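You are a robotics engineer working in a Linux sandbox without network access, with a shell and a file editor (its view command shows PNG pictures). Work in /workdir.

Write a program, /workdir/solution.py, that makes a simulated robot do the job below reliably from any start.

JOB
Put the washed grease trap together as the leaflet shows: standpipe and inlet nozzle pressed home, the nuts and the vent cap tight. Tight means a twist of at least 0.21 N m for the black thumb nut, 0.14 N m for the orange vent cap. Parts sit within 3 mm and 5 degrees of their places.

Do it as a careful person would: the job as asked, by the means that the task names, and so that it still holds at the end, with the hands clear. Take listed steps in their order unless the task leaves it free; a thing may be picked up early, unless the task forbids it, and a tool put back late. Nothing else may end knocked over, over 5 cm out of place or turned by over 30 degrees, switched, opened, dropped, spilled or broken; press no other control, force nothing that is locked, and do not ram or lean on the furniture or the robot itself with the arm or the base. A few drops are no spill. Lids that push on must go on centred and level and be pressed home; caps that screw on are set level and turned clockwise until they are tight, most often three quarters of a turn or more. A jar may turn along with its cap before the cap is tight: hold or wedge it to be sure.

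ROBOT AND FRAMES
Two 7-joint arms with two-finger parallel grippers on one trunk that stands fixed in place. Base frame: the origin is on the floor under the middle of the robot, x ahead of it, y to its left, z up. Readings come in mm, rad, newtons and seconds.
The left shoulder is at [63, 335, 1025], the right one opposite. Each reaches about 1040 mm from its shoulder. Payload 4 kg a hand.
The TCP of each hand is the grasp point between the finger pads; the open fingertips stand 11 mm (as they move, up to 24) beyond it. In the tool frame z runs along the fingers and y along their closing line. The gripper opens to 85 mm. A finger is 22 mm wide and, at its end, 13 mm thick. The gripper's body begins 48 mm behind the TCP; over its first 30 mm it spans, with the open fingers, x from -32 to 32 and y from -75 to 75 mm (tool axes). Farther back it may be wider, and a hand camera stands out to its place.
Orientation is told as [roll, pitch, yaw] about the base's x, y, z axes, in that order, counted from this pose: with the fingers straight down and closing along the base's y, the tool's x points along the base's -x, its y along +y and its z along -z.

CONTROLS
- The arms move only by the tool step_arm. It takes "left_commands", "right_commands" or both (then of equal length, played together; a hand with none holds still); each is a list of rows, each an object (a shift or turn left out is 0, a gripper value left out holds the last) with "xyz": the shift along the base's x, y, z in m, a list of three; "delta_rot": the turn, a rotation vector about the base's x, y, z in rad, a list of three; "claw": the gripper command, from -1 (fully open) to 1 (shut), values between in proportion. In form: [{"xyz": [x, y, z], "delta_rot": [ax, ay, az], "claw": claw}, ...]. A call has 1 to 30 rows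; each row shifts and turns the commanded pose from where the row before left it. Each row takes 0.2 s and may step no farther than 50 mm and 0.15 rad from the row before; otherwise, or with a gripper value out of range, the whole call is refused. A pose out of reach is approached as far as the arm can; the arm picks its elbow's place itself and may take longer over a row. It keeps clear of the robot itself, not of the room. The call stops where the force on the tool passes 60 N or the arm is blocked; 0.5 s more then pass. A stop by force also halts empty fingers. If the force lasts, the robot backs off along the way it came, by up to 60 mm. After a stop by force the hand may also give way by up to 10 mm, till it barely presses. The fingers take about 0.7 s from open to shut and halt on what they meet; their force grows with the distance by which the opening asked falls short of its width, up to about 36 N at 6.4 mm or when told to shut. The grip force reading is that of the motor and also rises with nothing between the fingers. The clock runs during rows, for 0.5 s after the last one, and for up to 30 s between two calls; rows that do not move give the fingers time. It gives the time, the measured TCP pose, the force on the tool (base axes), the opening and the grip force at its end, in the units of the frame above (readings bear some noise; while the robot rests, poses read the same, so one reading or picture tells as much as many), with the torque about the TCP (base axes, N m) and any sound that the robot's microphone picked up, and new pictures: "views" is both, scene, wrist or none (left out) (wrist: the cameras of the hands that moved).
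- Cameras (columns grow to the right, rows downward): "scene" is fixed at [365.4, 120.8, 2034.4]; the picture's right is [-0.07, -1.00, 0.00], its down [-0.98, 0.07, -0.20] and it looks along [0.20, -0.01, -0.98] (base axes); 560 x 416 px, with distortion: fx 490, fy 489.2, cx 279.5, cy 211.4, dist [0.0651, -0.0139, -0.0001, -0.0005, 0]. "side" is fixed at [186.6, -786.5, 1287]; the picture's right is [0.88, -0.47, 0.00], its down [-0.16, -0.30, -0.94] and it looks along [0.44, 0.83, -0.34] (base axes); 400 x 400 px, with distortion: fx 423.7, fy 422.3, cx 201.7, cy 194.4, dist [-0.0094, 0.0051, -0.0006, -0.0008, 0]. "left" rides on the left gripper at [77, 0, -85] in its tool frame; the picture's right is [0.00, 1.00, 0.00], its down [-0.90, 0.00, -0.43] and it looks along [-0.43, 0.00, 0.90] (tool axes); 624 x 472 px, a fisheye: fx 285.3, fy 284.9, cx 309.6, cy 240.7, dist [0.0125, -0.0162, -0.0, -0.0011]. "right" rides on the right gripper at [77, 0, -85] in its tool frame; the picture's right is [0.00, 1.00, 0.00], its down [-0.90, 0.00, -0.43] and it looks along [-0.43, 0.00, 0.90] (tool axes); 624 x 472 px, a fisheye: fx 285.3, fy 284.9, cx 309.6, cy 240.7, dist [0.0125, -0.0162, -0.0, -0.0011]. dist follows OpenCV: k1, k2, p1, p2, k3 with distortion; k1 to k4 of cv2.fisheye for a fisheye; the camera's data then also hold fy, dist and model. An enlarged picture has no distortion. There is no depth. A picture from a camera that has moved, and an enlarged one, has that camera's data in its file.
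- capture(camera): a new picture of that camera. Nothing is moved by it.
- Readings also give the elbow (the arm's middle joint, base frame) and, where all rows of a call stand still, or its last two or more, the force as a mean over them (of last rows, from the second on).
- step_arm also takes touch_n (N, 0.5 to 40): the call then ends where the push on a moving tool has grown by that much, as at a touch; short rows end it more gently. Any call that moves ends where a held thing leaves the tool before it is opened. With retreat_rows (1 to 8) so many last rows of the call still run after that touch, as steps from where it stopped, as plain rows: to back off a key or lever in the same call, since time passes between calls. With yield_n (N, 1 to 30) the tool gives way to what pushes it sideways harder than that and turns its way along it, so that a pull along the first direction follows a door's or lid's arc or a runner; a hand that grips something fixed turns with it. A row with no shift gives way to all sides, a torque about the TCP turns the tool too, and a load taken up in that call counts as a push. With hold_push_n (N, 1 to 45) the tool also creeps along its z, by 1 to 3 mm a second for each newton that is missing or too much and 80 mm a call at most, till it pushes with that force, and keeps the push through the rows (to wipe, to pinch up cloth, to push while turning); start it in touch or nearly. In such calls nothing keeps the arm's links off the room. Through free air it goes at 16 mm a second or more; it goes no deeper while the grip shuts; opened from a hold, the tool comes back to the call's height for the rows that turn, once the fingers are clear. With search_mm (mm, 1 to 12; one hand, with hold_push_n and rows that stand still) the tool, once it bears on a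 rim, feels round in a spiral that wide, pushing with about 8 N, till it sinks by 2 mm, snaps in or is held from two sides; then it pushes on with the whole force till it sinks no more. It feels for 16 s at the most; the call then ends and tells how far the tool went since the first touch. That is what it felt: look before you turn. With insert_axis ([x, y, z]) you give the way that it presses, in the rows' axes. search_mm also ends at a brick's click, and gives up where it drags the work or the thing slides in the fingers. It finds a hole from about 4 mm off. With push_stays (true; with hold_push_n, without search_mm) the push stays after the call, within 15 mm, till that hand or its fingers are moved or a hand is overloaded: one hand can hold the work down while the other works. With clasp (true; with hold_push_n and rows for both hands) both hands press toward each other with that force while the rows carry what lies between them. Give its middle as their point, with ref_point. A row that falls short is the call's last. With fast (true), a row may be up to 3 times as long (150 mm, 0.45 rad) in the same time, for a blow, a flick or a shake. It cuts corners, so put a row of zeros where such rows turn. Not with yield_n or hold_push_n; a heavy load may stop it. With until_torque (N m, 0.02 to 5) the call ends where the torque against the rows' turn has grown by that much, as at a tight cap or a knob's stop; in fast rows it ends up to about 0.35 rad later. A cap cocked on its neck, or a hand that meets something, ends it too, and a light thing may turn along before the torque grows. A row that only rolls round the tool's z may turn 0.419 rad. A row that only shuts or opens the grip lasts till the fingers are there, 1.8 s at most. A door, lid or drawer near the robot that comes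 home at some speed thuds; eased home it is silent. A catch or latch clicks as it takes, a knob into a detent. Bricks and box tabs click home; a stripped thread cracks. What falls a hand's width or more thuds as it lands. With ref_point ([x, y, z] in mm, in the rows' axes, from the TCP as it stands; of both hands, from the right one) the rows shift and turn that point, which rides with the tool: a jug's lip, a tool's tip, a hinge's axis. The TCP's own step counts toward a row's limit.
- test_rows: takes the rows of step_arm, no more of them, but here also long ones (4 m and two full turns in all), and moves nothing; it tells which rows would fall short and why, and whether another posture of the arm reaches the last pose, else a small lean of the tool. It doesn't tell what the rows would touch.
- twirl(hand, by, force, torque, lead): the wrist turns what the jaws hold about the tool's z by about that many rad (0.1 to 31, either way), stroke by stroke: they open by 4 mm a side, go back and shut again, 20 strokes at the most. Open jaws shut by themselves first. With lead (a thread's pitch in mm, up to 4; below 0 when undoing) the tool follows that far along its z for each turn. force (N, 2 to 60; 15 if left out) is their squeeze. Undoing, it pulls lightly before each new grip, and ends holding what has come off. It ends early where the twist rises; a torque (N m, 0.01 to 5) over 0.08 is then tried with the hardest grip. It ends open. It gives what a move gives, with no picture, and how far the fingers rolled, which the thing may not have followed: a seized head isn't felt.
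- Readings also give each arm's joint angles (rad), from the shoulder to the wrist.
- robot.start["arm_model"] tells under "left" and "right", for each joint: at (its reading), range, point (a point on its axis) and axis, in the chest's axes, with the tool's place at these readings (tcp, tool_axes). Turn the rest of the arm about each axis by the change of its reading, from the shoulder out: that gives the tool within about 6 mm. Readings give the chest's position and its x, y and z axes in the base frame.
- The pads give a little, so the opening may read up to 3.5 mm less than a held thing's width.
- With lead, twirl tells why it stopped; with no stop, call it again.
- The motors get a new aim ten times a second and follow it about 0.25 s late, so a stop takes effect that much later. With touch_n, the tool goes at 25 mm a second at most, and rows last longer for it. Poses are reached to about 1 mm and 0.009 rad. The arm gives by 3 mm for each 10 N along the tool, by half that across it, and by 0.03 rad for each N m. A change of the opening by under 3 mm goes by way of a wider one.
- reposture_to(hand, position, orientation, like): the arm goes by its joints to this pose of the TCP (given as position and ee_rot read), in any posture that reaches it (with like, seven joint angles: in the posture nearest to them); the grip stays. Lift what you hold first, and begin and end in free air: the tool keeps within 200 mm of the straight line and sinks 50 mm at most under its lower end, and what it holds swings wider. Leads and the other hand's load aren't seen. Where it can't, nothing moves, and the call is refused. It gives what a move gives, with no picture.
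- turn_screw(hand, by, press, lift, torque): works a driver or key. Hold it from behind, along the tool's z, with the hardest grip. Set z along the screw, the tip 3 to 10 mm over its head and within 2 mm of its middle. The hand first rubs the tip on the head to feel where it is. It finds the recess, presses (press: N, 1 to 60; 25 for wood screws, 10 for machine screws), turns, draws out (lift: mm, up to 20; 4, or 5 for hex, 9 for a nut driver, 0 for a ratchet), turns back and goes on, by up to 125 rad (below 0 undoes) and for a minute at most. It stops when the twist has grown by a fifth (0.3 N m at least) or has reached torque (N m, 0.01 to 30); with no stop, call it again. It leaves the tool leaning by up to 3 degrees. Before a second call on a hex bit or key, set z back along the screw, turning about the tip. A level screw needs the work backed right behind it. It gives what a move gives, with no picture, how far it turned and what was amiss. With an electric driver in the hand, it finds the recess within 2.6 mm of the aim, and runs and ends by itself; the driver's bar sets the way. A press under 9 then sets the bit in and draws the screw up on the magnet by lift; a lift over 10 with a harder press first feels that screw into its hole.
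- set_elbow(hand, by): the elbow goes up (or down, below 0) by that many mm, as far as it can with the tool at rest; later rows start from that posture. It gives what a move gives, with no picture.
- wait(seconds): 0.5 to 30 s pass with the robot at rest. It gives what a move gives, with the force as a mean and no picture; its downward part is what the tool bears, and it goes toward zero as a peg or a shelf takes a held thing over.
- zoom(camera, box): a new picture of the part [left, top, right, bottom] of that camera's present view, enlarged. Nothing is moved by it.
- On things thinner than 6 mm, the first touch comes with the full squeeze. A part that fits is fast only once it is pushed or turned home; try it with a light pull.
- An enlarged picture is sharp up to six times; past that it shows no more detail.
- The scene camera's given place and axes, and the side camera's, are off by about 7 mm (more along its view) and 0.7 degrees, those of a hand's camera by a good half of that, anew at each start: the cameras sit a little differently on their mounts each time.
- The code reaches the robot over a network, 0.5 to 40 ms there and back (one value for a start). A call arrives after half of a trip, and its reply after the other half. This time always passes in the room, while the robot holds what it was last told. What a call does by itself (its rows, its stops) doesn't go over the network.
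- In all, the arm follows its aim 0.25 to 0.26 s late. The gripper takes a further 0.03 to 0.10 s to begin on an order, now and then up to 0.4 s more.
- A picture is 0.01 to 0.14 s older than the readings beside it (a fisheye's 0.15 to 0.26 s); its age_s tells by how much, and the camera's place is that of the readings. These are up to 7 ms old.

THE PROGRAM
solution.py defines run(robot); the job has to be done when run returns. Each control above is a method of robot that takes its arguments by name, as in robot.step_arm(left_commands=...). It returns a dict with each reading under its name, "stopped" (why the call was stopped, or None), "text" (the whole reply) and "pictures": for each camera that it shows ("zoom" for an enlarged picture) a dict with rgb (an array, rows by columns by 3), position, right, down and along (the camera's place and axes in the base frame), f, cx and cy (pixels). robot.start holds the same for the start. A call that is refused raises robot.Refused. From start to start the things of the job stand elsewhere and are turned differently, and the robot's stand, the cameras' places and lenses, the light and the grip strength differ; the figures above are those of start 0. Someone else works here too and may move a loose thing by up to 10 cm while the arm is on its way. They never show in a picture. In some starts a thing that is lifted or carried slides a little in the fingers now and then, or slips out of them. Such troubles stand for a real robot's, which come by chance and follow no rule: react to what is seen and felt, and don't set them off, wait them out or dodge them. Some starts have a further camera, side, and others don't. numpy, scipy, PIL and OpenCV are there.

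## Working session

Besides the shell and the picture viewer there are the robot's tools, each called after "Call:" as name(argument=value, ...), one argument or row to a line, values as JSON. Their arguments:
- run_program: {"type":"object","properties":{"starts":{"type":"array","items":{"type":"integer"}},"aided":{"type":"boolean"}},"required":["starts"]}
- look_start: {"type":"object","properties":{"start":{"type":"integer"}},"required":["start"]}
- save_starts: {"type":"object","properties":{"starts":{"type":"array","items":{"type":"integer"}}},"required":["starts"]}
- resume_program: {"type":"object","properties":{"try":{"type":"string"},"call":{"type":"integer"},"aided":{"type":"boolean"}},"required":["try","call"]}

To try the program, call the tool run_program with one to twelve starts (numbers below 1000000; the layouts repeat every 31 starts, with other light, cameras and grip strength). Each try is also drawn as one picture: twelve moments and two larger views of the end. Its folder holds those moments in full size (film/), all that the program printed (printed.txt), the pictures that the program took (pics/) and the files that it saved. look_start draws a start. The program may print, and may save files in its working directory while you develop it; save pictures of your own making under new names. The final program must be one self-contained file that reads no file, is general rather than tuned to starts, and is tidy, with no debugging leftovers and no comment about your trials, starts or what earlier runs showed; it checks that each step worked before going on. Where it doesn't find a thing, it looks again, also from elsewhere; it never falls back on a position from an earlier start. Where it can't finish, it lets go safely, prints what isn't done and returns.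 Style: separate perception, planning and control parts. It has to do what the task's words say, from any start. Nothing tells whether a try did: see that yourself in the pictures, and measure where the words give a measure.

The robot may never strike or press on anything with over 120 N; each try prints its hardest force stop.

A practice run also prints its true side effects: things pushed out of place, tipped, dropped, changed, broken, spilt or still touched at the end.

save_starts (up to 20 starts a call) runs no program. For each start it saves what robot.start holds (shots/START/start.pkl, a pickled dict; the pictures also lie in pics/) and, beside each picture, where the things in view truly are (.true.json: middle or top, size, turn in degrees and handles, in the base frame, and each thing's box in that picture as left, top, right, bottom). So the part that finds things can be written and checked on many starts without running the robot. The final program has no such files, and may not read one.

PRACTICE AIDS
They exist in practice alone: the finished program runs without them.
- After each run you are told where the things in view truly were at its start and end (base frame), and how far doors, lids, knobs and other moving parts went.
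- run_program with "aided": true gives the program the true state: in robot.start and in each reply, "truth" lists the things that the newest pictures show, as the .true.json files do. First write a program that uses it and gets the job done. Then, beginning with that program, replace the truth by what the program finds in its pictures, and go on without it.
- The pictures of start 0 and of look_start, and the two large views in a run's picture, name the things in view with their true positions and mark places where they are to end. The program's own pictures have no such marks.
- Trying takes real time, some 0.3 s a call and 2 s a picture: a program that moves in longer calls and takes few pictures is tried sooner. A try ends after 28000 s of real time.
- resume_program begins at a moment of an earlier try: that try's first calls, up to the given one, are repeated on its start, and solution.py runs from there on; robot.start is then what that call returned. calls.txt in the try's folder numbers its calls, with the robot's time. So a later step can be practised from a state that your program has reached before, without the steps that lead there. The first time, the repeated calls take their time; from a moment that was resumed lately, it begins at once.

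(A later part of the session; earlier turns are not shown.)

```bash
cd /workdir; cat dev/p3*.py dev/p4*.py
```

```text
# ---------------------------------------------------------------------------
# Perception
# ---------------------------------------------------------------------------

HUES = {"red": (0, 11), "orange": (21, 9), "yellow": (49, 11), "green": (140, 30),
        "blue": (216, 28)}
CAMERA_ERROR = np.array([4.0, 4.0, 6.0, 0.007, 0.007, 0.007])


def nudge(six):
    """A small shift and turn as a pose."""
    return pose(rotation(six[3:]), six[:3])


def white_balance(rgb):
    """Gains that make the steel and the tiles grey."""
    pixels = rgb[::3, ::3].reshape(-1, 3).astype(np.float32)
    pixels = pixels[(pixels.min(axis=1) > 45) & (pixels.max(axis=1) < 190)]
    pixels = pixels[np.ptp(pixels, axis=1) < 0.25 * pixels.max(axis=1)]
    if len(pixels) < 200:
        return np.ones(3, np.float32)
    return 1 / np.median(pixels / pixels.mean(axis=1, keepdims=True), axis=0)


class Camera:
    """What is known of a camera beyond its given data: its colour cast and mounting error."""

    def __init__(self, picture):
        self.picture = picture
        self.gains = white_balance(picture["rgb"])
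        self.gauge(np.zeros(6))

    def gauge(self, error):
        self.error = error
        self.offset = nudge(error)


class Screens:
    """Solids that may stand between an eye and what it looks at."""

    def __init__(self, solids):
        self.solids = list(solids)
        self.middles = np.array([solid.frame[:3, 3] for solid in solids]).reshape(-1, 3)
        self.radii = np.array([length(solid.half) for solid in solids])

    def hide(self, eye, points):
        middle = points.mean(axis=0)
        way = middle - eye
        share = np.clip((self.middles - eye) @ way / (way @ way), 0, 1)
        beside = np.linalg.norm(self.middles - eye - share[:, None] * way, axis=1)
        near = beside < self.radii + np.linalg.norm(points - middle, axis=1).max()
        ways = np.ascontiguousarray((points - eye).T)
        hidden = np.zeros(len(points), bool)
        for solid in itertools.compress(self.solids, near):
            hidden |= solid.hides(eye, ways)
        return hidden


class View:
    """A picture with its camera's geometry, and the solids that stand in its way."""

    def __init__(self, picture, camera, screens=()):
        self.data = picture
        self.camera = camera
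        self.screens = Screens(screens)
        self.rgb = picture["rgb"].astype(np.float32) * camera.gains
        axes = np.column_stack([picture[name] for name in ("right", "down", "along")])
        self.given = pose(Rotation.from_matrix(axes).as_matrix(), picture["position"])
        self.channels = {}

    @property
    def frame(self):
        return self.given @ self.camera.offset

    @property
    def eye(self):
        return self.frame[:3, 3]

    def behind(self, solids):
        """The same picture, with further solids in its way."""
        view = copy.copy(self)
        view.screens = Screens(self.screens.solids + solids)
        return view

    def project(self, points, frame=None):
        """The pixels of points; those behind the camera land far outside the picture."""
        frame = self.frame if frame is None else frame
        local = (np.asarray(points) - frame[:3, 3]) @ frame[:3, :3]
        depth = np.maximum(local[..., 2], 1e-3)
        x, y = local[..., 0] / depth, local[..., 1] / depth
        data = self.data
        if data.get("model") == "fisheye":
            radius = np.maximum(np.hypot(x, y), 1e-9)
            angle = np.arctan(radius)
            scale = angle * np.polyval([*data["dist"][::-1], 1], angle ** 2) / radius
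            scale = np.where(angle < 1.08, scale, 100.0)
            x, y = x * scale, y * scale
        elif data.get("model") == "radial":
            k1, k2, p1, p2, k3 = data["dist"]
            r2 = np.minimum(x * x + y * y, 1.0)
            scale = 1 + r2 * (k1 + r2 * (k2 + r2 * k3))
            x, y = (x * scale + 2 * p1 * x * y + p2 * (r2 + 2 * x * x),
                    y * scale + p1 * (r2 + 2 * y * y) + 2 * p2 * x * y)
        return np.stack([data["cx"] + data["f"] * x,
                         data["cy"] + data.get("fy", data["f"]) * y], axis=-1)

    def contains(self, pixels, border=3):
        rows, columns = self.rgb.shape[:2]
        return ((pixels > border) & (pixels < [columns - 1 - border, rows - 1 - border])).all(-1)

    def sees(self, points):
        seen = self.contains(self.project(points))
        if seen.any():
            seen[seen] = ~self.screens.hide(self.eye, points[seen])
        return seen

    def pixels_per_mm(self, point):
        return self.data["f"] / length(point - self.eye)

    def channel(self, colour, latitude=1.6):
        """An image that is high where that colour is; a clear step in it is about 0.5."""
        if (colour, latitude) not in self.channels:
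            if colour in HUES:
                hue, saturation, value = cv2.split(cv2.cvtColor(self.rgb, cv2.COLOR_RGB2HSV))
                middle, spread = HUES[colour]
                off = ((hue - middle + 180) % 360 - 180) / (spread * latitude)
                image = saturation * value / (value + 20) * np.exp(-0.5 * off ** 4)
            elif colour == "white":
                image = np.log(self.rgb.min(axis=2) + 15)
            elif colour == "hole":
                image = -np.log(self.rgb[..., 0] + 15)
            else:
                image = -np.log(self.rgb.max(axis=2) + 15)
            self.channels[colour, latitude] = image.astype(np.float32)
        return self.channels[colour, latitude]

    def has_colour(self, points, colour):
        """Which points fall on that colour, or within a few pixels of it."""
        key = (colour, "patches")
        if key not in self.channels:
            image = self.channel(colour, 1.0)
            if colour not in HUES:
                image = image - cv2.blur(image, (71, 71))
            self.channels[key] = cv2.dilate(image, np.ones((5, 5))) > 0.17
        return lookup(self.channels[key], self.project(points))

    def steps(self, colour):
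        """The height of the steps in a channel along columns and rows, blurred over 2.5 mm."""
        key = (colour, "steps")
        if key not in self.channels:
            blur = max(1.0, 2.5 * self.data["f"] / (self.eye[2] - BENCH))
            rows, columns = np.gradient(cv2.GaussianBlur(self.channel(colour), (0, 0), blur))
            self.channels[key] = 2.5 * blur * np.dstack([columns, rows])
        return self.channels[key]


def lookup(image, pixels):
    """The image's values at the nearest pixels."""
    index = np.clip(np.rint(pixels), 0, np.array(image.shape[1::-1]) - 1).astype(int)
    return image[index[..., 1], index[..., 0]]


@dataclass
class Outline:
    """Points along a part's outline in one view: in the part's frame, with their
    outward normals in the picture and the colours by which they show."""

    points: np.ndarray
    normals: np.ndarray
    colours: np.ndarray


def outline(view, kind, frame, spacing=2.5):
    """The visible outline of a part that lies at this pose."""
    pieces = []
    for piece in kind.pieces:
        corners = piece.solid.corners()
        pixels = np.clip(view.project(apply(frame, corners)), -1e5, 1e5).astype(np.float32)
        order = cv2.convexHull(pixels, returnPoints=False)[:, 0]
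        pieces.append((piece, corners[order], pixels[order]))
    points, normals, colours = [np.zeros((0, 3))], [np.zeros((0, 2))], []
    from_above = apply(inverse(frame), view.eye)[2]
    for piece, loop, hull in pieces:
        if len(loop) < 3 or (piece.mark and from_above < loop[0, 2] + 5):
            continue
        sides = np.roll(loop, -1, axis=0) - loop
        ends = np.cumsum(np.linalg.norm(sides, axis=1))
        count = max(16, int(ends[-1] / spacing))
        run = (np.arange(count) + 0.5) * ends[-1] / count
        index = np.searchsorted(ends, run)
        tangent = unit(sides[index])
        local = loop[index] + sides[index] - tangent * (ends[index] - run)[:, None]
        pixels = view.project(apply(frame, local))
        along = unit(view.project(apply(frame, local + 0.1 * tangent)) - pixels)
        normal = np.column_stack([along[:, 1], -along[:, 0]])
        if cv2.contourArea(hull, oriented=True) < 0:
            normal = -normal
        keep = view.sees(apply(frame, local))
        for other, other_loop, other_hull in pieces:
            lower = piece.mark and loop[0, 2] > other_loop[:, 2].max() - 1
            if other is not piece and not other.mark and not lower and len(other_hull) > 2:
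                outside = pixels + 1.5 * normal
                keep &= [cv2.pointPolygonTest(other_hull, (float(u), float(v)), False) < 0
                         for u, v in outside]
        points.append(local[keep])
        normals.append(normal[keep])
        colours += [piece.colour] * int(keep.sum())
    return Outline(np.vstack(points), np.vstack(normals), np.array(colours))


def find_edges(view, line, frame, reach):
    """For each outline point, the best edge within reach (pixels) along its normal,
    and whether there is one."""
    pixels = view.project(apply(frame, line.points))
    steps = np.arange(-reach - 2, reach + 2.01, 0.5)
    probes = pixels[:, None] + steps[:, None] * line.normals[:, None]
    fall = np.zeros(probes.shape[:2])
    for colour in set(line.colours):
        mine = line.colours == colour
        profile = map_coordinates(view.channel(colour), [probes[mine, :, 1], probes[mine, :, 0]],
                                  order=1, mode="nearest")
        slope = -2 * gaussian_filter1d(profile, 1.6, axis=1, order=1, mode="nearest")
        fall[mine] = np.maximum(slope, -slope * {"any": 1.0, "white": 0.7}.get(colour, 0.0))
    liked = fall * (1 - 0.4 * (steps / (reach + 2)) ** 2)
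    best = np.argmax(liked[:, 2:-2], axis=1) + 2
    edges = pixels + steps[best, None] * line.normals
    return sharpened(view, edges, line.normals), fall[np.arange(len(best)), best] > 0.022


def sharpened(view, edges, normals):
    """Moves rough edge points to where the picture itself changes fastest."""
    steps = np.arange(-4, 4.01, 0.5)
    probes = (edges[:, None] + steps[:, None] * normals[:, None]).astype(np.float32)
    profile = cv2.remap(view.rgb, probes[..., 0], probes[..., 1], cv2.INTER_LINEAR,
                        borderMode=cv2.BORDER_REPLICATE)
    slope = gaussian_filter1d(profile, 1.4, axis=1, order=1, mode="nearest")
    change = unit(profile[:, 11:14].mean(axis=1) - profile[:, 3:6].mean(axis=1))
    steep = (slope * change[:, None]).sum(axis=2)
    best = np.argmax(steep[:, 5:-5], axis=1) + 5
    before, peak, after = (steep[np.arange(len(best)), best + k] for k in (-1, 0, 1))
    fine = np.clip(0.25 * (before - after) / np.minimum(before - 2 * peak + after, -1e-6), -.5, .5)
    return edges + (steps[best] + fine)[:, None] * normals


@dataclass
class Fit:
    """A pose found in pictures, the share of the visible outline that bears it out,
    and how many outline points were visible."""

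    frame: np.ndarray
    support: float
    count: int

    def good(self, support=0.6, count=20):
        return self.support >= support and self.count >= count


def match(views, kind, frame, reach_mm):
    """The edges that belong to a part's outline in each view."""
    matches = []
    for view in views:
        line = outline(view, kind, frame)
        if len(line.points):
            scale = view.pixels_per_mm(apply(frame, line.points.mean(axis=0)))
            edges, found = find_edges(view, line, frame, float(np.clip(reach_mm * scale, 2, 60)))
            matches.append((view, line, edges, found, scale))
    return matches


def misfit(matches, frame, camera_frame=lambda view: None):
    """How far, in mm, each found edge lies off the outline."""
    errors = [np.zeros(0)]
    for view, line, edges, found, scale in matches:
        pixels = view.project(apply(frame, line.points[found]), camera_frame(view))
        errors.append(((pixels - edges[found]) * line.normals[found]).sum(axis=1) / scale)
    return np.concatenate(errors)


def judged(views, kind, frame):
    matches = match(views, kind, frame, 2.0)
    count = sum(len(line.points) for _, line, *_ in matches)
    close = sum(int((np.abs(misfit([m], frame)) < max(1.1, 1.3 / m[4])).sum()) for m in matches)
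    return Fit(frame, close / max(count, 1), count)


def robust(errors, scale):
    """Errors weighed so that least squares on them shrugs off stray edges."""
    return np.sign(errors) * np.sqrt(np.log1p((errors / scale) ** 2))


def fit(views, kind, frame, freedom, reaches=(6, 3, 1.5, 1.0), pivot=None):
    """Refines a part's pose on its outline. Freedom gives how far it may be off along
    and about the pivot's axes; the pivot is the part's own frame if left out."""
    pivot = frame if pivot is None else pivot
    freedom = np.asarray(freedom, float)
    free = np.flatnonzero(freedom)
    held = inverse(pivot) @ frame

    def placed(values):
        six = np.zeros(6)
        six[free] = values * freedom[free]
        return pivot @ nudge(six) @ held

    values = np.zeros(len(free))
    for reach in reaches:
        matches = match(views, kind, placed(values), reach)
        values = least_squares(
            lambda v: np.concatenate([robust(misfit(matches, placed(v)), max(reach / 3, 0.4)), v]),
            values, diff_step=None, max_nfev=12).x
    return judged(views, kind, placed(values))


def calibrate(views, tank):
    """Finds the mounting errors of the views' cameras together with the tank's pose."""
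    cameras = list({id(view.camera): view.camera for view in views}.values())

    def unpack(values):
        errors = values[3:].reshape(-1, 6) * CAMERA_ERROR
        frame = tank @ level(values[0], values[1], 0, values[2] / 140)
        return frame, {id(camera): error for camera, error in zip(cameras, errors)}

    def residuals(values, matches, scale):
        frame, errors = unpack(values)
        off = misfit(matches, frame, lambda view: view.given @ nudge(errors[id(view.camera)]))
        return np.concatenate([robust(off, scale), values[3:]])

    values = np.concatenate([np.zeros(3)] + [camera.error / CAMERA_ERROR for camera in cameras])
    for reach in (12, 8, 5, 3, 1.5, 1.0):
        matches = match(views, TANK, unpack(values)[0], reach)
        values = least_squares(residuals, values, args=(matches, max(reach / 3, 0.4)),
                               max_nfev=20).x
        for camera in cameras:
            camera.gauge(unpack(values)[1][id(camera)])
    return judged(views, TANK, unpack(values)[0])


def grid(frame, half_x, half_y, pitch=4.0):
    """Places on the bench in a rectangle round a frame."""
    x, y = np.meshgrid(np.arange(-half_x, half_x, pitch), np.arange(-half_y, half_y, pitch))
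    flat = level(*frame[:2, 3], BENCH + 2, yaw_of(frame))
    return apply(flat, np.column_stack([x.ravel(), y.ravel(), np.zeros(x.size)]))


def outline_scores(views, kind, frame, shifts):
    """How well the outline runs along edges when the part is shifted by each of the shifts."""
    total, count = np.zeros(len(shifts)), 0
    for view in views:
        line = outline(view, kind, frame, spacing=5.0)
        pixels = view.project(apply(frame, line.points) + shifts[:, None])
        count += len(line.points)
        for colour in set(line.colours):
            mine = line.colours == colour
            fall = -(lookup(view.steps(colour), pixels[:, mine]) * line.normals[mine]).sum(axis=2)
            total += np.tanh((np.abs(fall) if colour == "any" else fall) / 0.3).sum(axis=1)
    return total / (count + 12) * (2 * count >= kind.least)


def nearest_views(views, point, count=4):
    seeing = [view for view in views if view.contains(view.project(point), border=-40)]
    return sorted(seeing, key=lambda view: -view.pixels_per_mm(point))[:count]


def coloured(views, points, colour):
    """Which points have that colour in most of the views that see them, and which are seen."""
    seen = np.array([view.sees(points) for view in views])
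    hits = seen & np.array([view.has_colour(points, colour) for view in views])
    return hits.sum(axis=0) >= 0.6 * seen.sum(axis=0), seen.any(axis=0)


def likely_poses(views, kind, places, yaws, count):
    """The best few poses that have the part's first spot over one of the places."""
    places = places[np.logical_and(*coloured(views, places + UP * kind.spot[2], kind.spots[0][1]))]
    scored = []
    for yaw in yaws:
        offset = level(yaw=yaw) @ level(-kind.spot[0], -kind.spot[1])
        kept = places
        for point, colour in kind.spots[1:]:
            kept = kept[coloured(views, kept + apply(offset, point), colour)[0]]
        tiles = np.floor(kept[:, :2] / 70)
        for tile in np.unique(tiles, axis=0):
            group = kept[(tiles == tile).all(axis=1)]
            middle = group.mean(axis=0)
            frame = shifted(offset, middle)
            scores = outline_scores(nearest_views(views, middle, 3), kind, frame, group - middle)
            scored += [(scores[i], shifted(offset, group[i]))
                       for i in np.argsort(-scores)[:25] if scores[i] > 0.12]
    poses = []
    for _, frame in sorted(scored, key=lambda entry: -entry[0]):
        if len(poses) < count and not any(alike(kind, frame, other) for other in poses):
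            poses.append(frame)
    return poses


def alike(kind, a, b, distance=18.0, angle=40 * DEG):
    """Whether two poses of a part are nearly the same."""
    turn = wrap(kind.symmetry * (yaw_of(a) - yaw_of(b))) / max(kind.symmetry, 1)
    return length((a - b)[:2, 3]) < distance and abs(turn) < angle


def apart(kind, a, b):
    """How far the points of a part lie apart, at the most, in two poses."""
    corners = kind.corners()
    return float(np.linalg.norm(apply(a, corners) - apply(b, corners), axis=1).max())


def standing(kind, sideways, height):
    """The freedom of a part that stands on something level."""
    return [sideways, sideways, height, 0, kind.sway, sideways / 70 if kind.symmetry else 0]


def search(views, kind, places, count=1, yaws=None, height=3.0):
    """Fits of up to count things of a kind that stand on these places, the best first."""
    if not views:
        return []
    yaws = kind.yaws() if yaws is None else yaws
    span = np.abs(kind.corners()).max()
    reaches = (0.12 * span,) * bool(span > 80) + (7, 4, 2, 1.2)
    fits = [fit(nearest_views(views, apply(frame, kind.spot)), kind, frame,
                standing(kind, 10, height), reaches)
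            for frame in likely_poses(views, kind, places, yaws, count + 4)]
    found = []
    for one in sorted(fits, key=lambda one: -one.support * one.count / (one.count + 25)):
        new = not any(alike(kind, one.frame, other.frame, 25, np.pi) for other in found)
        if new and one.good(0.5, kind.least):
            found.append(one)
    for view in views:
        view.channels.clear()
    return found[:count]


# ---------------------------------------------------------------------------
# Planning: what an arm reaches, how it grips a part and by which way it goes
# ---------------------------------------------------------------------------

CAMERA_PLACE = np.array([77.0, 0.0, -85.0])
CAMERA_LOOK = unit([-0.43, 0.0, 0.9028])
MOST_BEND = 1.98


class Reach:
    """One arm as two links and a wrist, with its elbow up."""

    def __init__(self, start, hand):
        model = start["arm_model"][hand]
        points = np.array(model["point"]) + start["chest position"]
        tcp = np.array(model["tcp"]) + start["chest position"]
        self.shoulder = points[1]
        self.upper = length(points[3] - points[1])
        self.fore = length(points[5] - points[3])
        self.longest = self.upper + self.fore - 9
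        self.hand_length = length(tcp - points[5])
        self.side = 1 if hand == "left" else -1

    def wrist(self, tool):
        return tool[:3, 3] - self.hand_length * tool[:3, 2]

    def elbow(self, tool):
        span = self.wrist(tool) - self.shoulder
        far = min(length(span), self.upper + self.fore - 0.01)
        along = (far ** 2 + self.upper ** 2 - self.fore ** 2) / (2 * far)
        way = unit(span)
        lift = np.sqrt(max(self.upper ** 2 - along ** 2, 0.0))
        return self.shoulder + along * way + lift * unit(UP - way[2] * way)

    def angles(self, tool):
        """The arm's stretch, the bend of its wrist and the roll of its last joint."""
        wrist = self.wrist(tool)
        forearm = unit(wrist - self.elbow(tool))
        z, y = tool[:3, 2], tool[:3, 1]
        hinge = unit(np.cross(z, forearm))
        bend = np.arccos(np.clip(forearm @ z, -1, 1))
        if np.cross(wrist - self.shoulder, UP) @ hinge < 0:
            bend = -bend
        roll = np.arctan2(np.cross(hinge, y) @ z, hinge @ y)
        return length(wrist - self.shoulder), float(bend), float(roll)

    def slack(self, tool):
        """Room to the nearest limit, in mm or the like; below zero is out of reach."""
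        stretch, bend, roll = self.angles(tool)
        return min(self.longest - stretch, stretch - 330, 200 * (MOST_BEND - bend),
                   200 * (bend - 0.35), 100 * (2.35 - abs(roll)))

    def facing(self, point):
        return bearing(np.asarray(point)[:2] - self.shoulder[:2])

    def joints(self, tool):
        """Joint angles near those that reach the pose with the elbow up."""
        stretch, bend, roll = self.angles(tool)
        upper = self.elbow(tool) - self.shoulder
        cosine = (stretch ** 2 - self.upper ** 2 - self.fore ** 2) / (2 * self.upper * self.fore)
        swing = self.facing(self.wrist(tool))
        pitch = np.arctan2(upper[:2] @ [np.cos(swing), np.sin(swing)], upper[2])
        return [-self.side * swing, float(pitch), 0.0, float(np.arccos(np.clip(cosine, -1, 1))),
                0.0, bend, self.side * roll]

    def drawn_in(self, tool):
        """The pose, moved level toward the shoulder as far as it takes to reach it."""
        for _ in range(150):
            stretch, bend, _ = self.angles(tool)
            if stretch <= self.longest and bend <= MOST_BEND:
                break
            tool = shifted(tool, 2 * unit((self.shoulder - self.wrist(tool)) * [1, 1, 0]))
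        return tool

    def split(self, tool):
        """A tool's axes as a lean and a heading that is wound as the last joint is."""
        z = tool[:3, 2]
        lean = unit(np.cross(-UP, z)) * np.arccos(np.clip(-z[2], -1, 1))
        heading = yaw_of(pose(rotation(-lean) @ tool[:3, :3]))
        ahead = self.facing(self.wrist(tool))
        return lean, ahead + wrap(heading - ahead)

    def line(self, a, b, step=40.0, turn=0.12):
        """Poses from a to b on a straight line, turning the way the last joint allows."""
        (lean_a, heading_a), (lean_b, heading_b) = self.split(a), self.split(b)
        shift = b[:3, 3] - a[:3, 3]
        swing = abs(heading_b - heading_a) + length(lean_b - lean_a)
        count = int(max(1, np.ceil(length(shift) / step), np.ceil(swing / turn)))
        return [pose(rotation(lean_a + s * (lean_b - lean_a))
                     @ tool_axes(heading_a + s * (heading_b - heading_a)), a[:3, 3] + s * shift)
                for s in np.arange(1, count + 1) / count]


def view_pose(target, distance, heading, lean, roll=0.0):
    """The tool pose whose camera looks at a point from a distance."""
    axes = tool_axes(heading, lean) @ rotation(UP * roll)
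    return pose(axes, target - axes @ (CAMERA_PLACE + distance * CAMERA_LOOK))
```

```bash
cd /workdir; cat dev/p5*.py dev/p6*.py
```

```text
def lookout(reach, target, distance, lean, swing=0.0, roll=0.0):
    """A pose in reach that looks at the target, leaning more if it has to; else None."""
    for more in np.arange(lean, 66 * DEG, 5 * DEG):
        tool = view_pose(target, distance, reach.facing(target) + swing, more, roll)
        if reach.slack(tool) > 4:
            return tool
    return None


def side_lookout(reach, target):
    """A pose from which a hand, on its own side, watches what the other holds at the target."""
    for distance, swing in itertools.product((400, 480, 560, 680), np.arange(40, -1, -10) * DEG):
        heading = reach.facing(target) - reach.side * swing
        eye = target - distance * tool_axes(heading, 55 * DEG)[:, 2]
        axes = tool_axes(heading, 58 * DEG)
        tool = pose(axes, eye - axes @ CAMERA_PLACE)
        if reach.slack(tool) > 20:
            return tool
    return None


@dataclass(eq=False)
class Thing:
    kind: Kind
    frame: np.ndarray
    fitted: bool = False

    def solids(self):
        return [solid.at(self.frame) for solid in self.kind.bulk]


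class World:
    """The things of the job, what else is in the way, and the level spots that are free."""

    def __init__(self):
        self.things = []
        self.fixtures = []
        self.free_spots = []

    def every(self, kind):
        return [thing for thing in self.things if thing.kind is kind]

    def loose(self, kind):
        return [thing for thing in self.every(kind) if not thing.fitted]

    def base(self):
        """The thing that the next part goes on: the lid once it is on, else the tank."""
        return [thing for thing in self.every(TANK) + self.every(LID) if thing.fitted][-1]

    def move_base(self, frame):
        change = frame @ inverse(self.base().frame)
        for thing in self.things:
            if thing.fitted:
                thing.frame = change @ thing.frame

    def riders(self, thing):
        """The parts that are fitted on top of a thing."""
        return [other for other in self.things if thing.kind is LID and thing.fitted
                and other.fitted and other.frame[2, 3] > thing.frame[2, 3]]

    def looks(self, thing):
        kind = thing.kind
        for rider in self.riders(thing):
            kind = kind.carrying(rider.kind, inverse(thing.frame) @ rider.frame)
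        return kind

    def solids(self, without=None):
        gone = [without] + self.riders(without) if without else []
        return self.fixtures + [solid for thing in self.things if thing not in gone
                                for solid in thing.solids()]

    def standing_room(self, places, decks):
        """Those of the places on the bench where no known thing stands; with decks, also
        those on the tank's floor and on the lid."""
        places = places.copy()
        for thing in sorted(self.things, key=lambda thing: thing.frame[2, 3]):
            local = np.abs(apply(inverse(thing.frame), places * [1, 1, 0])[:, :2])
            size = np.abs(part_points(thing.kind)).max(axis=0)[:2]
            places[(local < size + 2).all(axis=1), 2] = 0
            deck = thing.kind.deck
            if decks and deck:
                places[(local < deck.half[:2]).all(axis=1), 2] = thing.frame[2, 3] + 2 * deck.half[2]
        return places[places[:, 2] > 0]

    def ceiling(self, without=None):
        """The height above which a hand and its load pass over all things of the job."""
        tops = [thing.frame[2, 3] + thing.kind.height for thing in self.things
                if thing is not without]
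        return max(tops + [BENCH + STUD_TOP]) + 18


@functools.lru_cache(None)
def hand_points(opening):
    solids = hand_solids(opening) + [CAMERA_BODY]
    return np.vstack([solid.skin(6 if solid.half.max() < 80 else 14) for solid in solids])


@functools.lru_cache(None)
def part_points(kind):
    return np.vstack([solid.skin(8) for solid in kind.bulk])


def clearance(points, solids, most=10.0):
    """The distance from the points to the nearest solid, up to most."""
    room = most
    low, high = points.min(axis=0), points.max(axis=0)
    for solid in solids:
        middle, half = solid.frame[:3, 3], solid.extent() + most
        if (middle - half < high).all() and (middle + half > low).all():
            near = points[(np.abs(points - middle) < half).all(axis=1)]
            room = min(room, solid.distance(near).min(initial=most))
    return room


def above(solids, frame):
    """The solids that rise beside a part, without those that it stands on."""
    return [solid for solid in solids if solid.frame[2, 3] + solid.extent()[2] > frame[2, 3] + 2]


def route(reach, start, goal, points, ceiling):
    """Poses that rise, cross with all the points (tool frame) above the ceiling, and descend."""

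    def aloft(tool):
        return raised(tool, max(0.0, ceiling - (points @ tool[2, :3]).min() - tool[2, 3]))

    if length((goal - start)[:2, 3]) < 15 and length(turn_between(start, goal)) < 0.15:
        poses = reach.line(start, goal, 25)
    else:
        crossing = [aloft(tool) for tool in reach.line(aloft(start), aloft(goal), 35)]
        poses = reach.line(start, aloft(start), 25) + crossing + reach.line(aloft(goal), goal, 25)
    return [reach.drawn_in(tool) for tool in poses]


def grasp_pose(kind, frame, heading, lean, cant=0.0):
    """The tool with its pads on a part's upright axis. It leans about the closing line,
    and is canted about the heading."""
    depth = kind.grip.bite / 2
    height = kind.height - kind.grip.bite + depth * np.cos(lean) + 11 * abs(np.sin(lean))
    pad = frame[:3, 3] + UP * height
    axes = tool_axes(heading, lean)
    tool = pose(axes, pad - axes[:, 2] * (fingertip(kind.grip.width) - depth))
    return turned(tool, cant * np.array([np.cos(heading), np.sin(heading), 0]), pad)


@dataclass
class Grasp:
    """One way of having a part in the hand where it stands."""

    heading: float
    lean: float
    cant: float
    side: int
    merit: float

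    def tool(self, kind, frame, canted=True):
        return grasp_pose(kind, frame, yaw_of(frame) + self.heading, self.lean, self.cant * canted)


def grasps(reach, kind, frame, lean, opening, rise, solids, cants=(0.0,)):
    """The grasps that are clear of the solids, and from which the hand can rise straight."""
    if kind.grip.across is None:
        headings = np.arange(24) * 15 * DEG
    else:
        headings = kind.grip.across + np.array([90, -90]) * DEG
    found = []
    for (side, heading), cant in itertools.product(enumerate(headings), cants):
        grasp = Grasp(heading, lean, cant, side, 0.0)
        tool = grasp.tool(kind, frame)
        slack = min(reach.slack(tool), reach.slack(raised(tool, rise)))
        room = clearance(apply(tool, hand_points(opening)), solids) if slack >= 0 else 0
        if room >= 2:
            grasp.merit = (8 * np.sqrt(room) + 1.5 * np.sqrt(min(slack, 40))
                           - 1.5 * reach.angles(tool)[2] ** 2 - 70 * abs(cant))
            found.append(grasp)
    return sorted(found, key=lambda grasp: -grasp.merit)[:4]


@dataclass
class Transfer:
    """How one arm takes a part to a place; spin is the part's yaw there, against the place's."""

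    hand: str
    grasp: Grasp
    spin: float


def plan_transfer(reaches, world, thing, frame, goal, entry):
    """The best way to take a thing from a pose to the goal, which it must enter straight
    from entry above; None if no arm can."""
    kind, solids = thing.kind, world.solids(without=thing)
    cants = np.array([0, -4, 4, -8, 8] if kind.symmetry else [0]) * DEG
    ranked = []
    for (hand, reach), lean in itertools.product(reaches.items(), np.arange(0, 51, 5) * DEG):
        ends = grasps(reach, kind, goal, lean, kind.grip.loose, entry + 8, above(solids, goal))
        if ends:
            picks = grasps(reach, kind, frame, lean, kind.grip.wide, 14, above(solids, frame), cants)
            ranked += [(pick.merit + end.merit - 14 * abs(lean - 10 * DEG), hand, pick, end)
                       for pick in picks for end in ends
                       if kind.symmetry != 1 or pick.side == end.side]
    for _, hand, pick, end in sorted(ranked, key=lambda option: -option[0])[:25]:
        start, finish = pick.tool(kind, frame), end.tool(kind, goal)
        load = apply(inverse(pick.tool(kind, frame, canted=False)) @ frame, part_points(kind))
        points = np.vstack([hand_points(kind.grip.loose), load])
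        way = route(reaches[hand], start, finish, points, world.ceiling(thing))
        aside = [tool for tool in way
                 if min(length((tool - end)[:2, 3]) for end in (start, finish)) > 3]
        if all(clearance(apply(tool, points), solids) > 3 for tool in aside):
            return Transfer(hand, pick, end.heading - pick.heading)
    return None


def plan_relay(reaches, world, thing, goal, entry):
    """A free spot where the thing can be set down and gripped anew for the goal, and the
    transfer to that spot; None if there is none."""
    solids = world.solids(without=thing)
    for spot in sorted(world.free_spots, key=lambda spot: length((spot - goal)[:2, 3])):
        free = clearance(apply(spot, part_points(thing.kind)), above(solids, spot)) > 8
        if free and plan_transfer(reaches, world, thing, spot, goal, entry):
            transfer = plan_transfer(reaches, world, thing, thing.frame, spot, 5)
            if transfer:
                return spot, transfer
    return None


@dataclass
class Stroke:
    """The arc, clockwise from the first heading to the last, on which a hand turns a nut."""

    hand: str
    lean: float
    first: float
    last: float


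def plan_stroke(reaches, world, thing, frame):
    """The longest clear arc round a nut or cap that sits at this pose; None if there is none."""
    kind, solids = thing.kind, above(world.solids(without=thing), frame)
    solids = [solid for solid in solids if solid.distance(frame[None, :3, 3])[0] > 5]
    best, best_merit = None, 0.0
    for (hand, reach), lean in itertools.product(reaches.items(), np.arange(0, 51, 5) * DEG):

        def clear(heading):
            tool = grasp_pose(kind, frame, heading, lean)
            return (reach.slack(tool) > 8 and reach.slack(raised(tool, 20)) > 0
                    and clearance(apply(tool, hand_points(kind.grip.loose)), solids) > 4)

        headings = reach.facing(frame[:3, 3]) + np.arange(110, -111, -10) * DEG
        for arc in [list(arc) for free, arc in itertools.groupby(headings, clear) if free]:
            merit = arc[0] - arc[-1] - 0.8 * lean
            if arc[0] - arc[-1] > 55 * DEG and merit > best_merit:
                best, best_merit = Stroke(hand, lean, arc[0], arc[-1]), merit
    return best


# ---------------------------------------------------------------------------
# Control
# ---------------------------------------------------------------------------

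FULL_OPENING = 85.0
ROWS_PER_CALL = 30
DOWN = [0, 0, -1]


class Link:
    """The line to the robot; keeps its latest readings."""

    def __init__(self, robot):
        self.robot = robot
        self.latest = robot.start
        self.heard = ""

    def call(self, control, **arguments):
        reply = getattr(self.robot, control)(**arguments)
        if "left_position" in reply:
            self.latest = reply
        self.heard += "".join(line for line in reply["text"].splitlines()
                              if line.startswith("heard"))
        return reply


class Arm:
    """Moves one arm and reads it. Rows count from the commanded pose, the aim."""

    def __init__(self, link, hand):
        self.link = link
        self.hand = hand
        self.reach = Reach(link.robot.start, hand)
        self.aim = self.tool
        self.load = None
        self.held = None
        self.origin = None

    def reading(self, name):
        return self.link.latest[f"{self.hand}_{name}"]

    @property
    def tool(self):
        axes = Rotation.from_euler("xyz", self.reading("ee_rot")).as_matrix() @ READING_ZERO
        return pose(axes, self.reading("position"))

    @property
    def opening(self):
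        return self.reading("gripper_width")

    def points(self):
        """The surface of the hand and its load, in the tool frame."""
        hand = hand_points(round(self.opening))
        if self.load is None:
            return hand
        return np.vstack([hand, apply(self.held, part_points(self.load.kind))])

    def play(self, rows, **options):
        """Plays rows in as few calls as may be; returns why it stopped early, or None."""
        for first in range(0, len(rows), ROWS_PER_CALL):
            commands = {f"{self.hand}_commands": rows[first:first + ROWS_PER_CALL]}
            stopped = self.link.call("step_arm", **commands, **options)["stopped"]
            if stopped:
                self.aim = self.tool
                return stopped
        return None

    def follow(self, poses, **options):
        rows = []
        longest, widest = (145, 0.44) if options.get("fast") else (49, 0.148)
        for goal in poses:
            shift, turn = goal[:3, 3] - self.aim[:3, 3], turn_between(self.aim, goal)
            count = int(max(1, np.ceil(length(shift) / longest), np.ceil(length(turn) / widest)))
            rows += [{"xyz": (shift / count / 1000).tolist(),
                      "delta_rot": (turn / count).tolist()}] * count
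            self.aim = goal
        return self.play(rows, **options)

    def move(self, goal, step=25.0, **options):
        return self.follow(self.reach.line(self.aim, goal, step), **options)

    def miss(self, goal):
        """How far the tool is from a pose, with a degree counted as a millimetre."""
        tool = self.tool
        return max(length((goal - tool)[:3, 3]), length(turn_between(tool, goal)) / DEG)

    def settle(self, goal, within=0.6):
        """Brings the tool, in free air, as close to a nearby pose as it will come."""
        self.move(goal)
        for _ in range(8):
            if self.miss(goal) < within:
                break
            self.aim = between(goal, self.tool, 0.6 if self.miss(goal) < 2 else 1.0)
            self.follow([goal])

    def reposture(self, goal):
        angles = Rotation.from_matrix(goal[:3, :3] @ READING_ZERO).as_euler("xyz")
        self.link.call("reposture_to", hand=self.hand, position=goal[:3, 3].tolist(),
                       orientation=angles.tolist(), like=self.reach.joints(goal))
        self.aim = self.tool

    def grip(self, opening):
        self.play([{"claw": float(np.clip(1 - 2 * opening / FULL_OPENING, -1, 1))}])

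    def feel_for_hole(self, push):
        self.play([{}] * 5, hold_push_n=push, search_mm=5, insert_axis=DOWN)
        self.aim = self.tool

    def twist_about(self, point):
        """The torque on the tool about the upright line through a point, in N m."""
        lever = (self.tool[:3, 3] - point) / 1000
        return self.reading("torque")[2] + np.cross(lever, self.reading("ft_force"))[2]


class Eyes:
    """Takes pictures."""

    def __init__(self, link):
        self.link = link
        self.cameras = {name: Camera(picture)
                        for name, picture in link.robot.start["pictures"].items()}
        self.mounts = {hand: inverse(Arm(link, hand).tool)
                       @ View(self.cameras[hand].picture, self.cameras[hand]).given
                       for hand in HANDS}

    def fixed(self, name):
        picture = self.link.call("capture", camera=name)["pictures"][name]
        return View(picture, self.cameras[name])

    def from_hand(self, arm, points=None):
        """The hand camera's view once the arm rests, enlarged round the points if given."""
        self.link.call("wait", seconds=0.5)
        frame = self.box_round(arm, points) if points is not None else None
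        if frame is None:
            picture = self.link.call("capture", camera=arm.hand)["pictures"][arm.hand]
        else:
            picture = self.link.call("zoom", camera=arm.hand, box=frame)["pictures"]["zoom"]
        picture = dict(picture, position=apply(arm.tool, CAMERA_PLACE))
        hand = [solid.at(arm.tool) for solid in hand_solids(arm.opening)]
        return View(picture, self.cameras[arm.hand], hand)

    def box_round(self, arm, points):
        """The part of the hand camera's picture that holds the points; None if most of it."""
        camera = self.cameras[arm.hand]
        pixels = View(camera.picture, camera).project(
            points, arm.tool @ self.mounts[arm.hand] @ camera.offset)
        half = np.maximum(0.57 * np.ptp(pixels, axis=0) + 16, 52)
        middle = (pixels.min(axis=0) + pixels.max(axis=0)) / 2
        low, high = middle - half, middle + half
        inside = (low > 0).all() and (high < camera.picture["rgb"].shape[1::-1]).all()
        return [int(side) for side in (*low, *high)] if inside and half.max() < 215 else None
```

```bash
cd /workdir; sed -n 1,330p dev/p7*.py
```

```text
# ---------------------------------------------------------------------------
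# The job
# ---------------------------------------------------------------------------


class Lost(Failure):
    """A part is nowhere to be seen."""


class Missing(Failure):
    """A part is not where it was last seen."""

    def __init__(self, thing, how):
        super().__init__(f"the {thing.kind.name} {how}")
        self.thing = thing


@dataclass
class Thread:
    """The twist that counts as tight, and how far the part is screwed down."""

    twist: float
    travel: float
    pitch: float


@dataclass
class Step:
    """A step of the leaflet. The place is in the frame of the tank or the lid; the part meets
    its seat from entry above it and goes in with a push of force N."""

    kind: Kind
    on: Kind
    place: np.ndarray
    entry: float
    force: float = 4.0
    snaps: bool = False
    thread: Thread = None


STEPS = ([Step(kind, TANK, level(x, 0, TANK_FLOOR), 120, 6)
          for kind, x in zip((GREEN, YELLOW, GREEN), SLOTS)]
         + [Step(PIPE, TANK, level(SPIGOT, 0, TANK_FLOOR), 20, 13, snaps=True),
            Step(BELL, TANK, level(SPIGOT, 0, 50), 46),
            Step(BASKET, TANK, level(INLET - 0.5, 0, 55), 72),
            Step(LID, TANK, level(0, 0, FLANGE - 0.4), 21, 5)]
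         + [Step(NUT, TANK, level(x, y, FLANGE + 4.8), 16, 6, thread=Thread(0.21, 6, 1.0))
            for x, y in STUDS]
         + [Step(CAP, LID, level(VENT, 0, 7.5), 13, 6, thread=Thread(0.14, 4.5, 1.25)),
            Step(NOZZLE, LID, level(INLET, 0, 4.5), 13, 13, snaps=True)])
PARTS = [(LID, 1), (YELLOW, 1), (GREEN, 2), (BASKET, 1), (PIPE, 1), (BELL, 1), (NOZZLE, 1),
         (CAP, 1), (NUT, 4)]
CALIBRATION_VIEWS = [(270, 20, 0, 0), (300, 35, 25, 0), (250, 15, 0, 70), (280, 15, 0, -70),
                     (240, 8, 0, -115), (300, 8, 0, 110), (230, 35, -25, 0)]

SLIPS = [(0, 0), (0, 10), (0, -10), (9, 0), (0, 22), (0, -22), (9, 12), (9, -12)]


class Mover:
    """Takes the hands about the bench, one at a time, and lets them look."""

    def __init__(self, robot):
        self.link = Link(robot)
        self.arms = {hand: Arm(self.link, hand) for hand in HANDS}
        self.eyes = Eyes(self.link)
        self.world = World()
        self.posts = {}
        self.gauged = []

    def travel(self, arm, goal):
        """Goes to a pose, or as near to it as the arm reaches, over all that stands about."""
        for _ in range(2):
            way = route(arm.reach, arm.aim, goal, arm.points(), self.world.ceiling(arm.load))
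            stopped = arm.follow(way + way[-1:])
            self.check_load(arm, stopped)
            if stopped:
                raise Failure(f"the {arm.hand} arm met something on its way")
            if arm.miss(way[-1]) < 5:
                return
            arm.aim = arm.tool
            if self.headroom(arm, arm.tool) < 10:
                arm.reposture(arm.reach.drawn_in(raised(arm.tool, 50)))
        raise Failure(f"the {arm.hand} arm does not get where it should")

    def headroom(self, arm, tool):
        """How far a tool pose must rise for the hand and its load to pass over all things."""
        return self.world.ceiling(arm.load) - apply(tool, arm.points())[:, 2].min()

    def check_load(self, arm, stopped=None):
        """Notes where the load is now; raises if it is no longer in the fingers."""
        if arm.load is not None:
            thing, width = arm.load, arm.load.kind.grip.width
            thing.frame = arm.tool @ arm.held
            if arm.opening < width - min(5, 0.6 * width) or "left the tool" in (stopped or ""):
                arm.load = None
                arm.grip(thing.kind.grip.wide)
                raise Missing(thing, "slipped out of the fingers")

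    def park(self, arm):
        """Takes a hand out to its own side, away from the tank."""
        if self.posts.get(arm.hand) != "parked":
            reach = arm.reach
            way = reach.facing(self.world.base().frame[:3, 3]) + reach.side * 75 * DEG
            place = apply(level(*reach.shoulder[:2], 0, way), [390, 0, 1170])
            self.travel(arm, pose(tool_axes(way, 10 * DEG), place))
            self.posts[arm.hand] = "parked"

    def use(self, hand, place=None):
        """The arm of a hand, with the other out of its way; that may go on watching the tank
        if the work is at a place on the hand's own side."""
        arm, other = self.arms[hand], self.arms[other_hand(hand)]
        own_side = place is not None and arm.reach.side * wrap(
            bearing(place) - bearing(self.world.base().frame[:3, 3])) > 0
        if not (own_side and self.posts.get(other.hand) == "watching"):
            self.park(other)
        self.posts[hand] = "working"
        return arm

    def view(self, arm, thing=None):
        """The hand camera's view, enlarged round a thing if one is given."""
        points = None if thing is None else apply(thing.frame, thing.kind.corners())
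        return self.eyes.from_hand(arm, points)

    def view_from(self, arm, tool, thing=None):
        self.travel(arm, tool)
        return self.view(arm, thing)

    def side_view(self, arm, thing):
        """An arm's view from the side of a thing at or over the tank, in a list; may be empty."""
        if self.posts.get(arm.hand) != "watching":
            tool = side_lookout(arm.reach, apply(self.world.every(TANK)[0].frame, [0, 0, 190]))
            if tool is None:
                return []
            arm.grip(FULL_OPENING)
            self.travel(arm, tool)
            self.posts[arm.hand] = "watching"
        return [self.view(arm, thing)]

    def watch(self, arm, thing):
        """The other hand's views of a thing that this arm works on."""
        other = self.arms[other_hand(arm.hand)]
        hand = [solid.at(arm.tool) for solid in hand_solids(arm.opening) + [CAMERA_BODY]]
        views = self.side_view(other, thing) if other.hand in self.gauged else []
        return [view.behind(hand) for view in views]

    def locate(self, views, thing, freedom, **options):
        """Fits a thing in views, with all else as screens."""
        others = self.world.solids(without=thing)
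        return fit([view.behind(others) for view in views], self.world.looks(thing), thing.frame,
                   freedom, **options)


class Scout(Mover):
    """Finds the tank and the parts, and keeps track of them."""

    def __init__(self, robot):
        super().__init__(robot)
        self.reaches = {}

    def nearest_hand(self, point, hands=None):
        return min(hands or self.reaches,
                   key=lambda hand: length((point - self.arms[hand].reach.shoulder)[:2]))

    def find_tank(self):
        for arm in self.arms.values():
            arm.grip(FULL_OPENING)
        for swing in np.array([15, 55, -15]) * DEG:
            views = []
            for arm in self.arms.values():
                way = arm.reach.side * swing
                place = apply(level(*arm.reach.shoulder[:2], 0, way), [360, 0, 1170])
                arm.reposture(pose(tool_axes(way, 25 * DEG), place))
                views.append(self.view(arm))
            views += [self.eyes.fixed(name) for name in self.eyes.cameras if name not in HANDS]
            for view in sorted(views, key=lambda view: -view.eye[2]):
                for found in search([view], TANK, grid(level(450), 550, 950, 5), height=0):
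                    if found.good(0.56) and self.confirm_tank(found.frame):
                        return
        raise Failure("the tank was not found")

    def confirm_tank(self, frame):
        """Looks closely at what may be the tank, and gauges the hand cameras on it."""
        tank = Thing(TANK, level(*frame[:2, 3], BENCH, yaw_of(frame)), fitted=True)
        self.world.things = [tank]
        self.posts.clear()
        first = self.nearest_hand(frame[:3, 3], HANDS)
        if not self.find_base_again(self.use(first), leeway=10):
            return False
        views, near = {}, []
        for hand in sorted(HANDS, key=lambda hand: hand != first):
            middle, arm = apply(tank.frame, [0, 0, FLANGE]), self.use(hand)
            tools = [lookout(arm.reach, middle, distance, *np.array(angles) * DEG)
                     for distance, *angles in CALIBRATION_VIEWS]
            tools = [tool for tool in tools if tool is not None]
            near += [hand] * (len(tools) >= 5)
            views[hand] = [self.view_from(arm, tool, tank) for tool in tools if hand in near]
            views[hand] += self.side_view(arm, tank)
        found = calibrate(sum(views.values(), []), tank.frame)
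        tank.frame = found.frame
        self.gauged = [hand for hand in HANDS if judged(views[hand], TANK, found.frame).good(0.6)]
        self.reaches = {hand: self.arms[hand].reach for hand in near if hand in self.gauged}
        return bool(self.reaches)

    def look_over(self, arm, target):
        """Two wide views of the bench round a point."""
        away = np.array([*unit((target - arm.reach.shoulder)[:2]), 0])
        tools = [lookout(arm.reach, target - 70 * away, 310, 20 * DEG, -0.2),
                 lookout(arm.reach, target + 110 * away, 380, 50 * DEG, 0.2)]
        return [self.view_from(arm, tool) for tool in tools if tool is not None]

    def find_base_again(self, arm, leeway=0.0):
        """Searches round where the tank was; leeway allows for a camera not yet gauged."""
        base = self.world.base()
        top, height = apply(base.frame, [0, 0, base.kind.height]), base.frame[2, 3]
        places = grid(base.frame, 300, 240) + UP * (height - BENCH - 2)
        for distance, lean, short in ((320, 20, 70), (420, 25, 70), (400, 45, 0)):
            target = top - short * unit((top - arm.reach.shoulder) * [1, 1, 0])
            tool = lookout(arm.reach, target, distance, lean * DEG, -0.2)
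            views = [self.view_from(arm, tool)] if tool is not None else []
            for found in search(views, self.world.looks(base), places, height=leeway):
                if found.good(0.58):
                    self.world.move_base(level(*found.frame[:2, 3], height, yaw_of(found.frame)))
                    return True
        return False

    def track_base(self, arm):
        """Updates where the tank is, and looks for it if it has gone; tells if it had stayed."""
        base = self.world.base()
        views = [self.view(arm)] + self.watch(arm, base)
        found = self.locate(views, base, standing(base.kind, 2, 0))
        if found.good(0.6, 60) and apart(base.kind, base.frame, found.frame) < 2:
            self.world.move_base(between(base.frame, found.frame, 0.35))
        elif found.good(0.6, 60):
            if found.support > self.locate(views, base, np.zeros(6), reaches=()).support + 0.2:
                self.world.move_base(found.frame)
        elif found.count >= 40 and found.support < 0.5:
            if not self.find_base_again(self.use(arm.hand)):
                raise Failure("the tank was not found again")
            return False
        return True

    def look_along(self, shift=0.0):
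        """Views along the bench to both sides of the tank."""
        tank = self.world.every(TANK)[0].frame
        stations = [apply(tank, [x + shift, 0, 0]) for x in (-520, -270, 0, 270, 520)]
        views = []
        for station in sorted(stations, key=bearing, reverse=True):
            arm = self.use(self.nearest_hand(station))
            arm.grip(FULL_OPENING)
            views += self.look_over(arm, station + UP * 60 * (length(station - tank[:3, 3]) < 200))
        return views

    def survey(self):
        """Finds the parts and what else stands round the tank."""
        views, bench = self.look_along(), grid(self.world.base().frame, 780, 420)
        for kind, count in PARTS:
            self.add_found(views, kind, self.world.standing_room(bench, decks=False), count)
        self.note_fixtures(views)

    def add_found(self, views, kind, places, count=1):
        """Adds up to count things of a kind that are seen on the places and not yet known."""
        known = self.world.every(kind)
        views = [view.behind(self.world.solids()) for view in views]
        new = [found for found in search(views, kind, places, count + len(known))
               if not any(alike(kind, found.frame, thing.frame, 15, np.pi) for thing in known)]
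        self.world.things += [Thing(kind, found.frame) for found in new[:count]]

    def note_fixtures(self, views):
        """Adds the baffles' rack, the blue tray and the leaflet to what is in the way."""
        world = self.world
        baffles = world.every(GREEN) + world.every(YELLOW)
        along = [yaw_of(thing.frame) for thing in baffles + world.every(TANK)][0]
        views = [view.behind(world.solids()) for view in views]
        tank = world.base().frame
        behind = shifted(tank, 220 * np.sign(tank[:3, 1] @ tank[:3, 3]) * tank[:3, 1])
        for kind, places in ((TRAY, grid(tank, 620, 420, 6)), (LEAFLET, grid(behind, 380, 150, 6))):
            for found in search(views, kind, places, yaws=[along, along + np.pi], height=1):
                world.fixtures += Thing(kind, found.frame).solids()
        world.fixtures += [post.at(thing.frame) for thing in baffles for post in RACK_POSTS]

    def goal(self, step):
        return self.world.every(step.on)[0].frame @ step.place

    def seek(self, views, step, region):
        """Adds a part for the step that is seen in a region or on the way into its place."""
        way_in = step.kind.spot * [1, 1, 0] + UP * np.arange(0, step.entry + 12, 2)[:, None]
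        places = [self.world.standing_room(region, decks=True), apply(self.goal(step), way_in)]
        self.add_found(views, step.kind, np.vstack(places))

    def find_again(self, thing, step):
        """Forgets where a part was and looks for it round there."""
        self.world.things.remove(thing)
        place = np.array([*thing.frame[:2, 3], BENCH + 30])
        if length((thing.frame - self.world.base().frame)[:2, 3]) < 190:
            place[2] = BENCH + FLANGE - 20
        arm = self.use(self.nearest_hand(place))
        arm.grip(FULL_OPENING)
        views = self.look_over(arm, place)
        self.seek(views + [self.view_from(arm, tool) for tool in [
            lookout(arm.reach, place, 260, 25 * DEG, 0.6 * arm.reach.side)] if tool is not None],
            step, grid(thing.frame, 220, 220))

    def choose(self, step):
        """The loose part that is to be fitted in a step."""
        for shift in (120, -120, 0):
            if not self.world.loose(step.kind):
                self.seek(self.look_along(shift), step, grid(self.world.base().frame, 780, 420))
        if not self.world.loose(step.kind):
            raise Lost(f"no {step.kind.name} was found")
        return min(self.world.loose(step.kind),
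                   key=lambda thing: length((thing.frame - self.goal(step))[:2, 3]))


class Fitter(Scout):
    """Grips, carries, fits and tightens the parts."""

    def face_view(self, arm, thing):
        """A pose that looks at the face of a baffle, where least stands before it."""
        top = apply(thing.frame, [0, 0, 90])
        tools = [lookout(arm.reach, top, 240, 50 * DEG, swing * DEG) for swing in range(-60, 61, 15)]
        tools = [tool for tool in tools if tool is not None]
        return max(tools, default=None,
                   key=lambda tool: abs((apply(tool, CAMERA_PLACE) - top) @ thing.frame[:3, 0]))

    def reach_round(self, arm, thing, tool_for):
        """Brings the open fingers round a part, looking on the way and once they are there."""
        kind = thing.kind
        height = max(self.headroom(arm, tool_for()), 40)
        tools = [raised(tool_for(), height)]
        if kind.sway:
```

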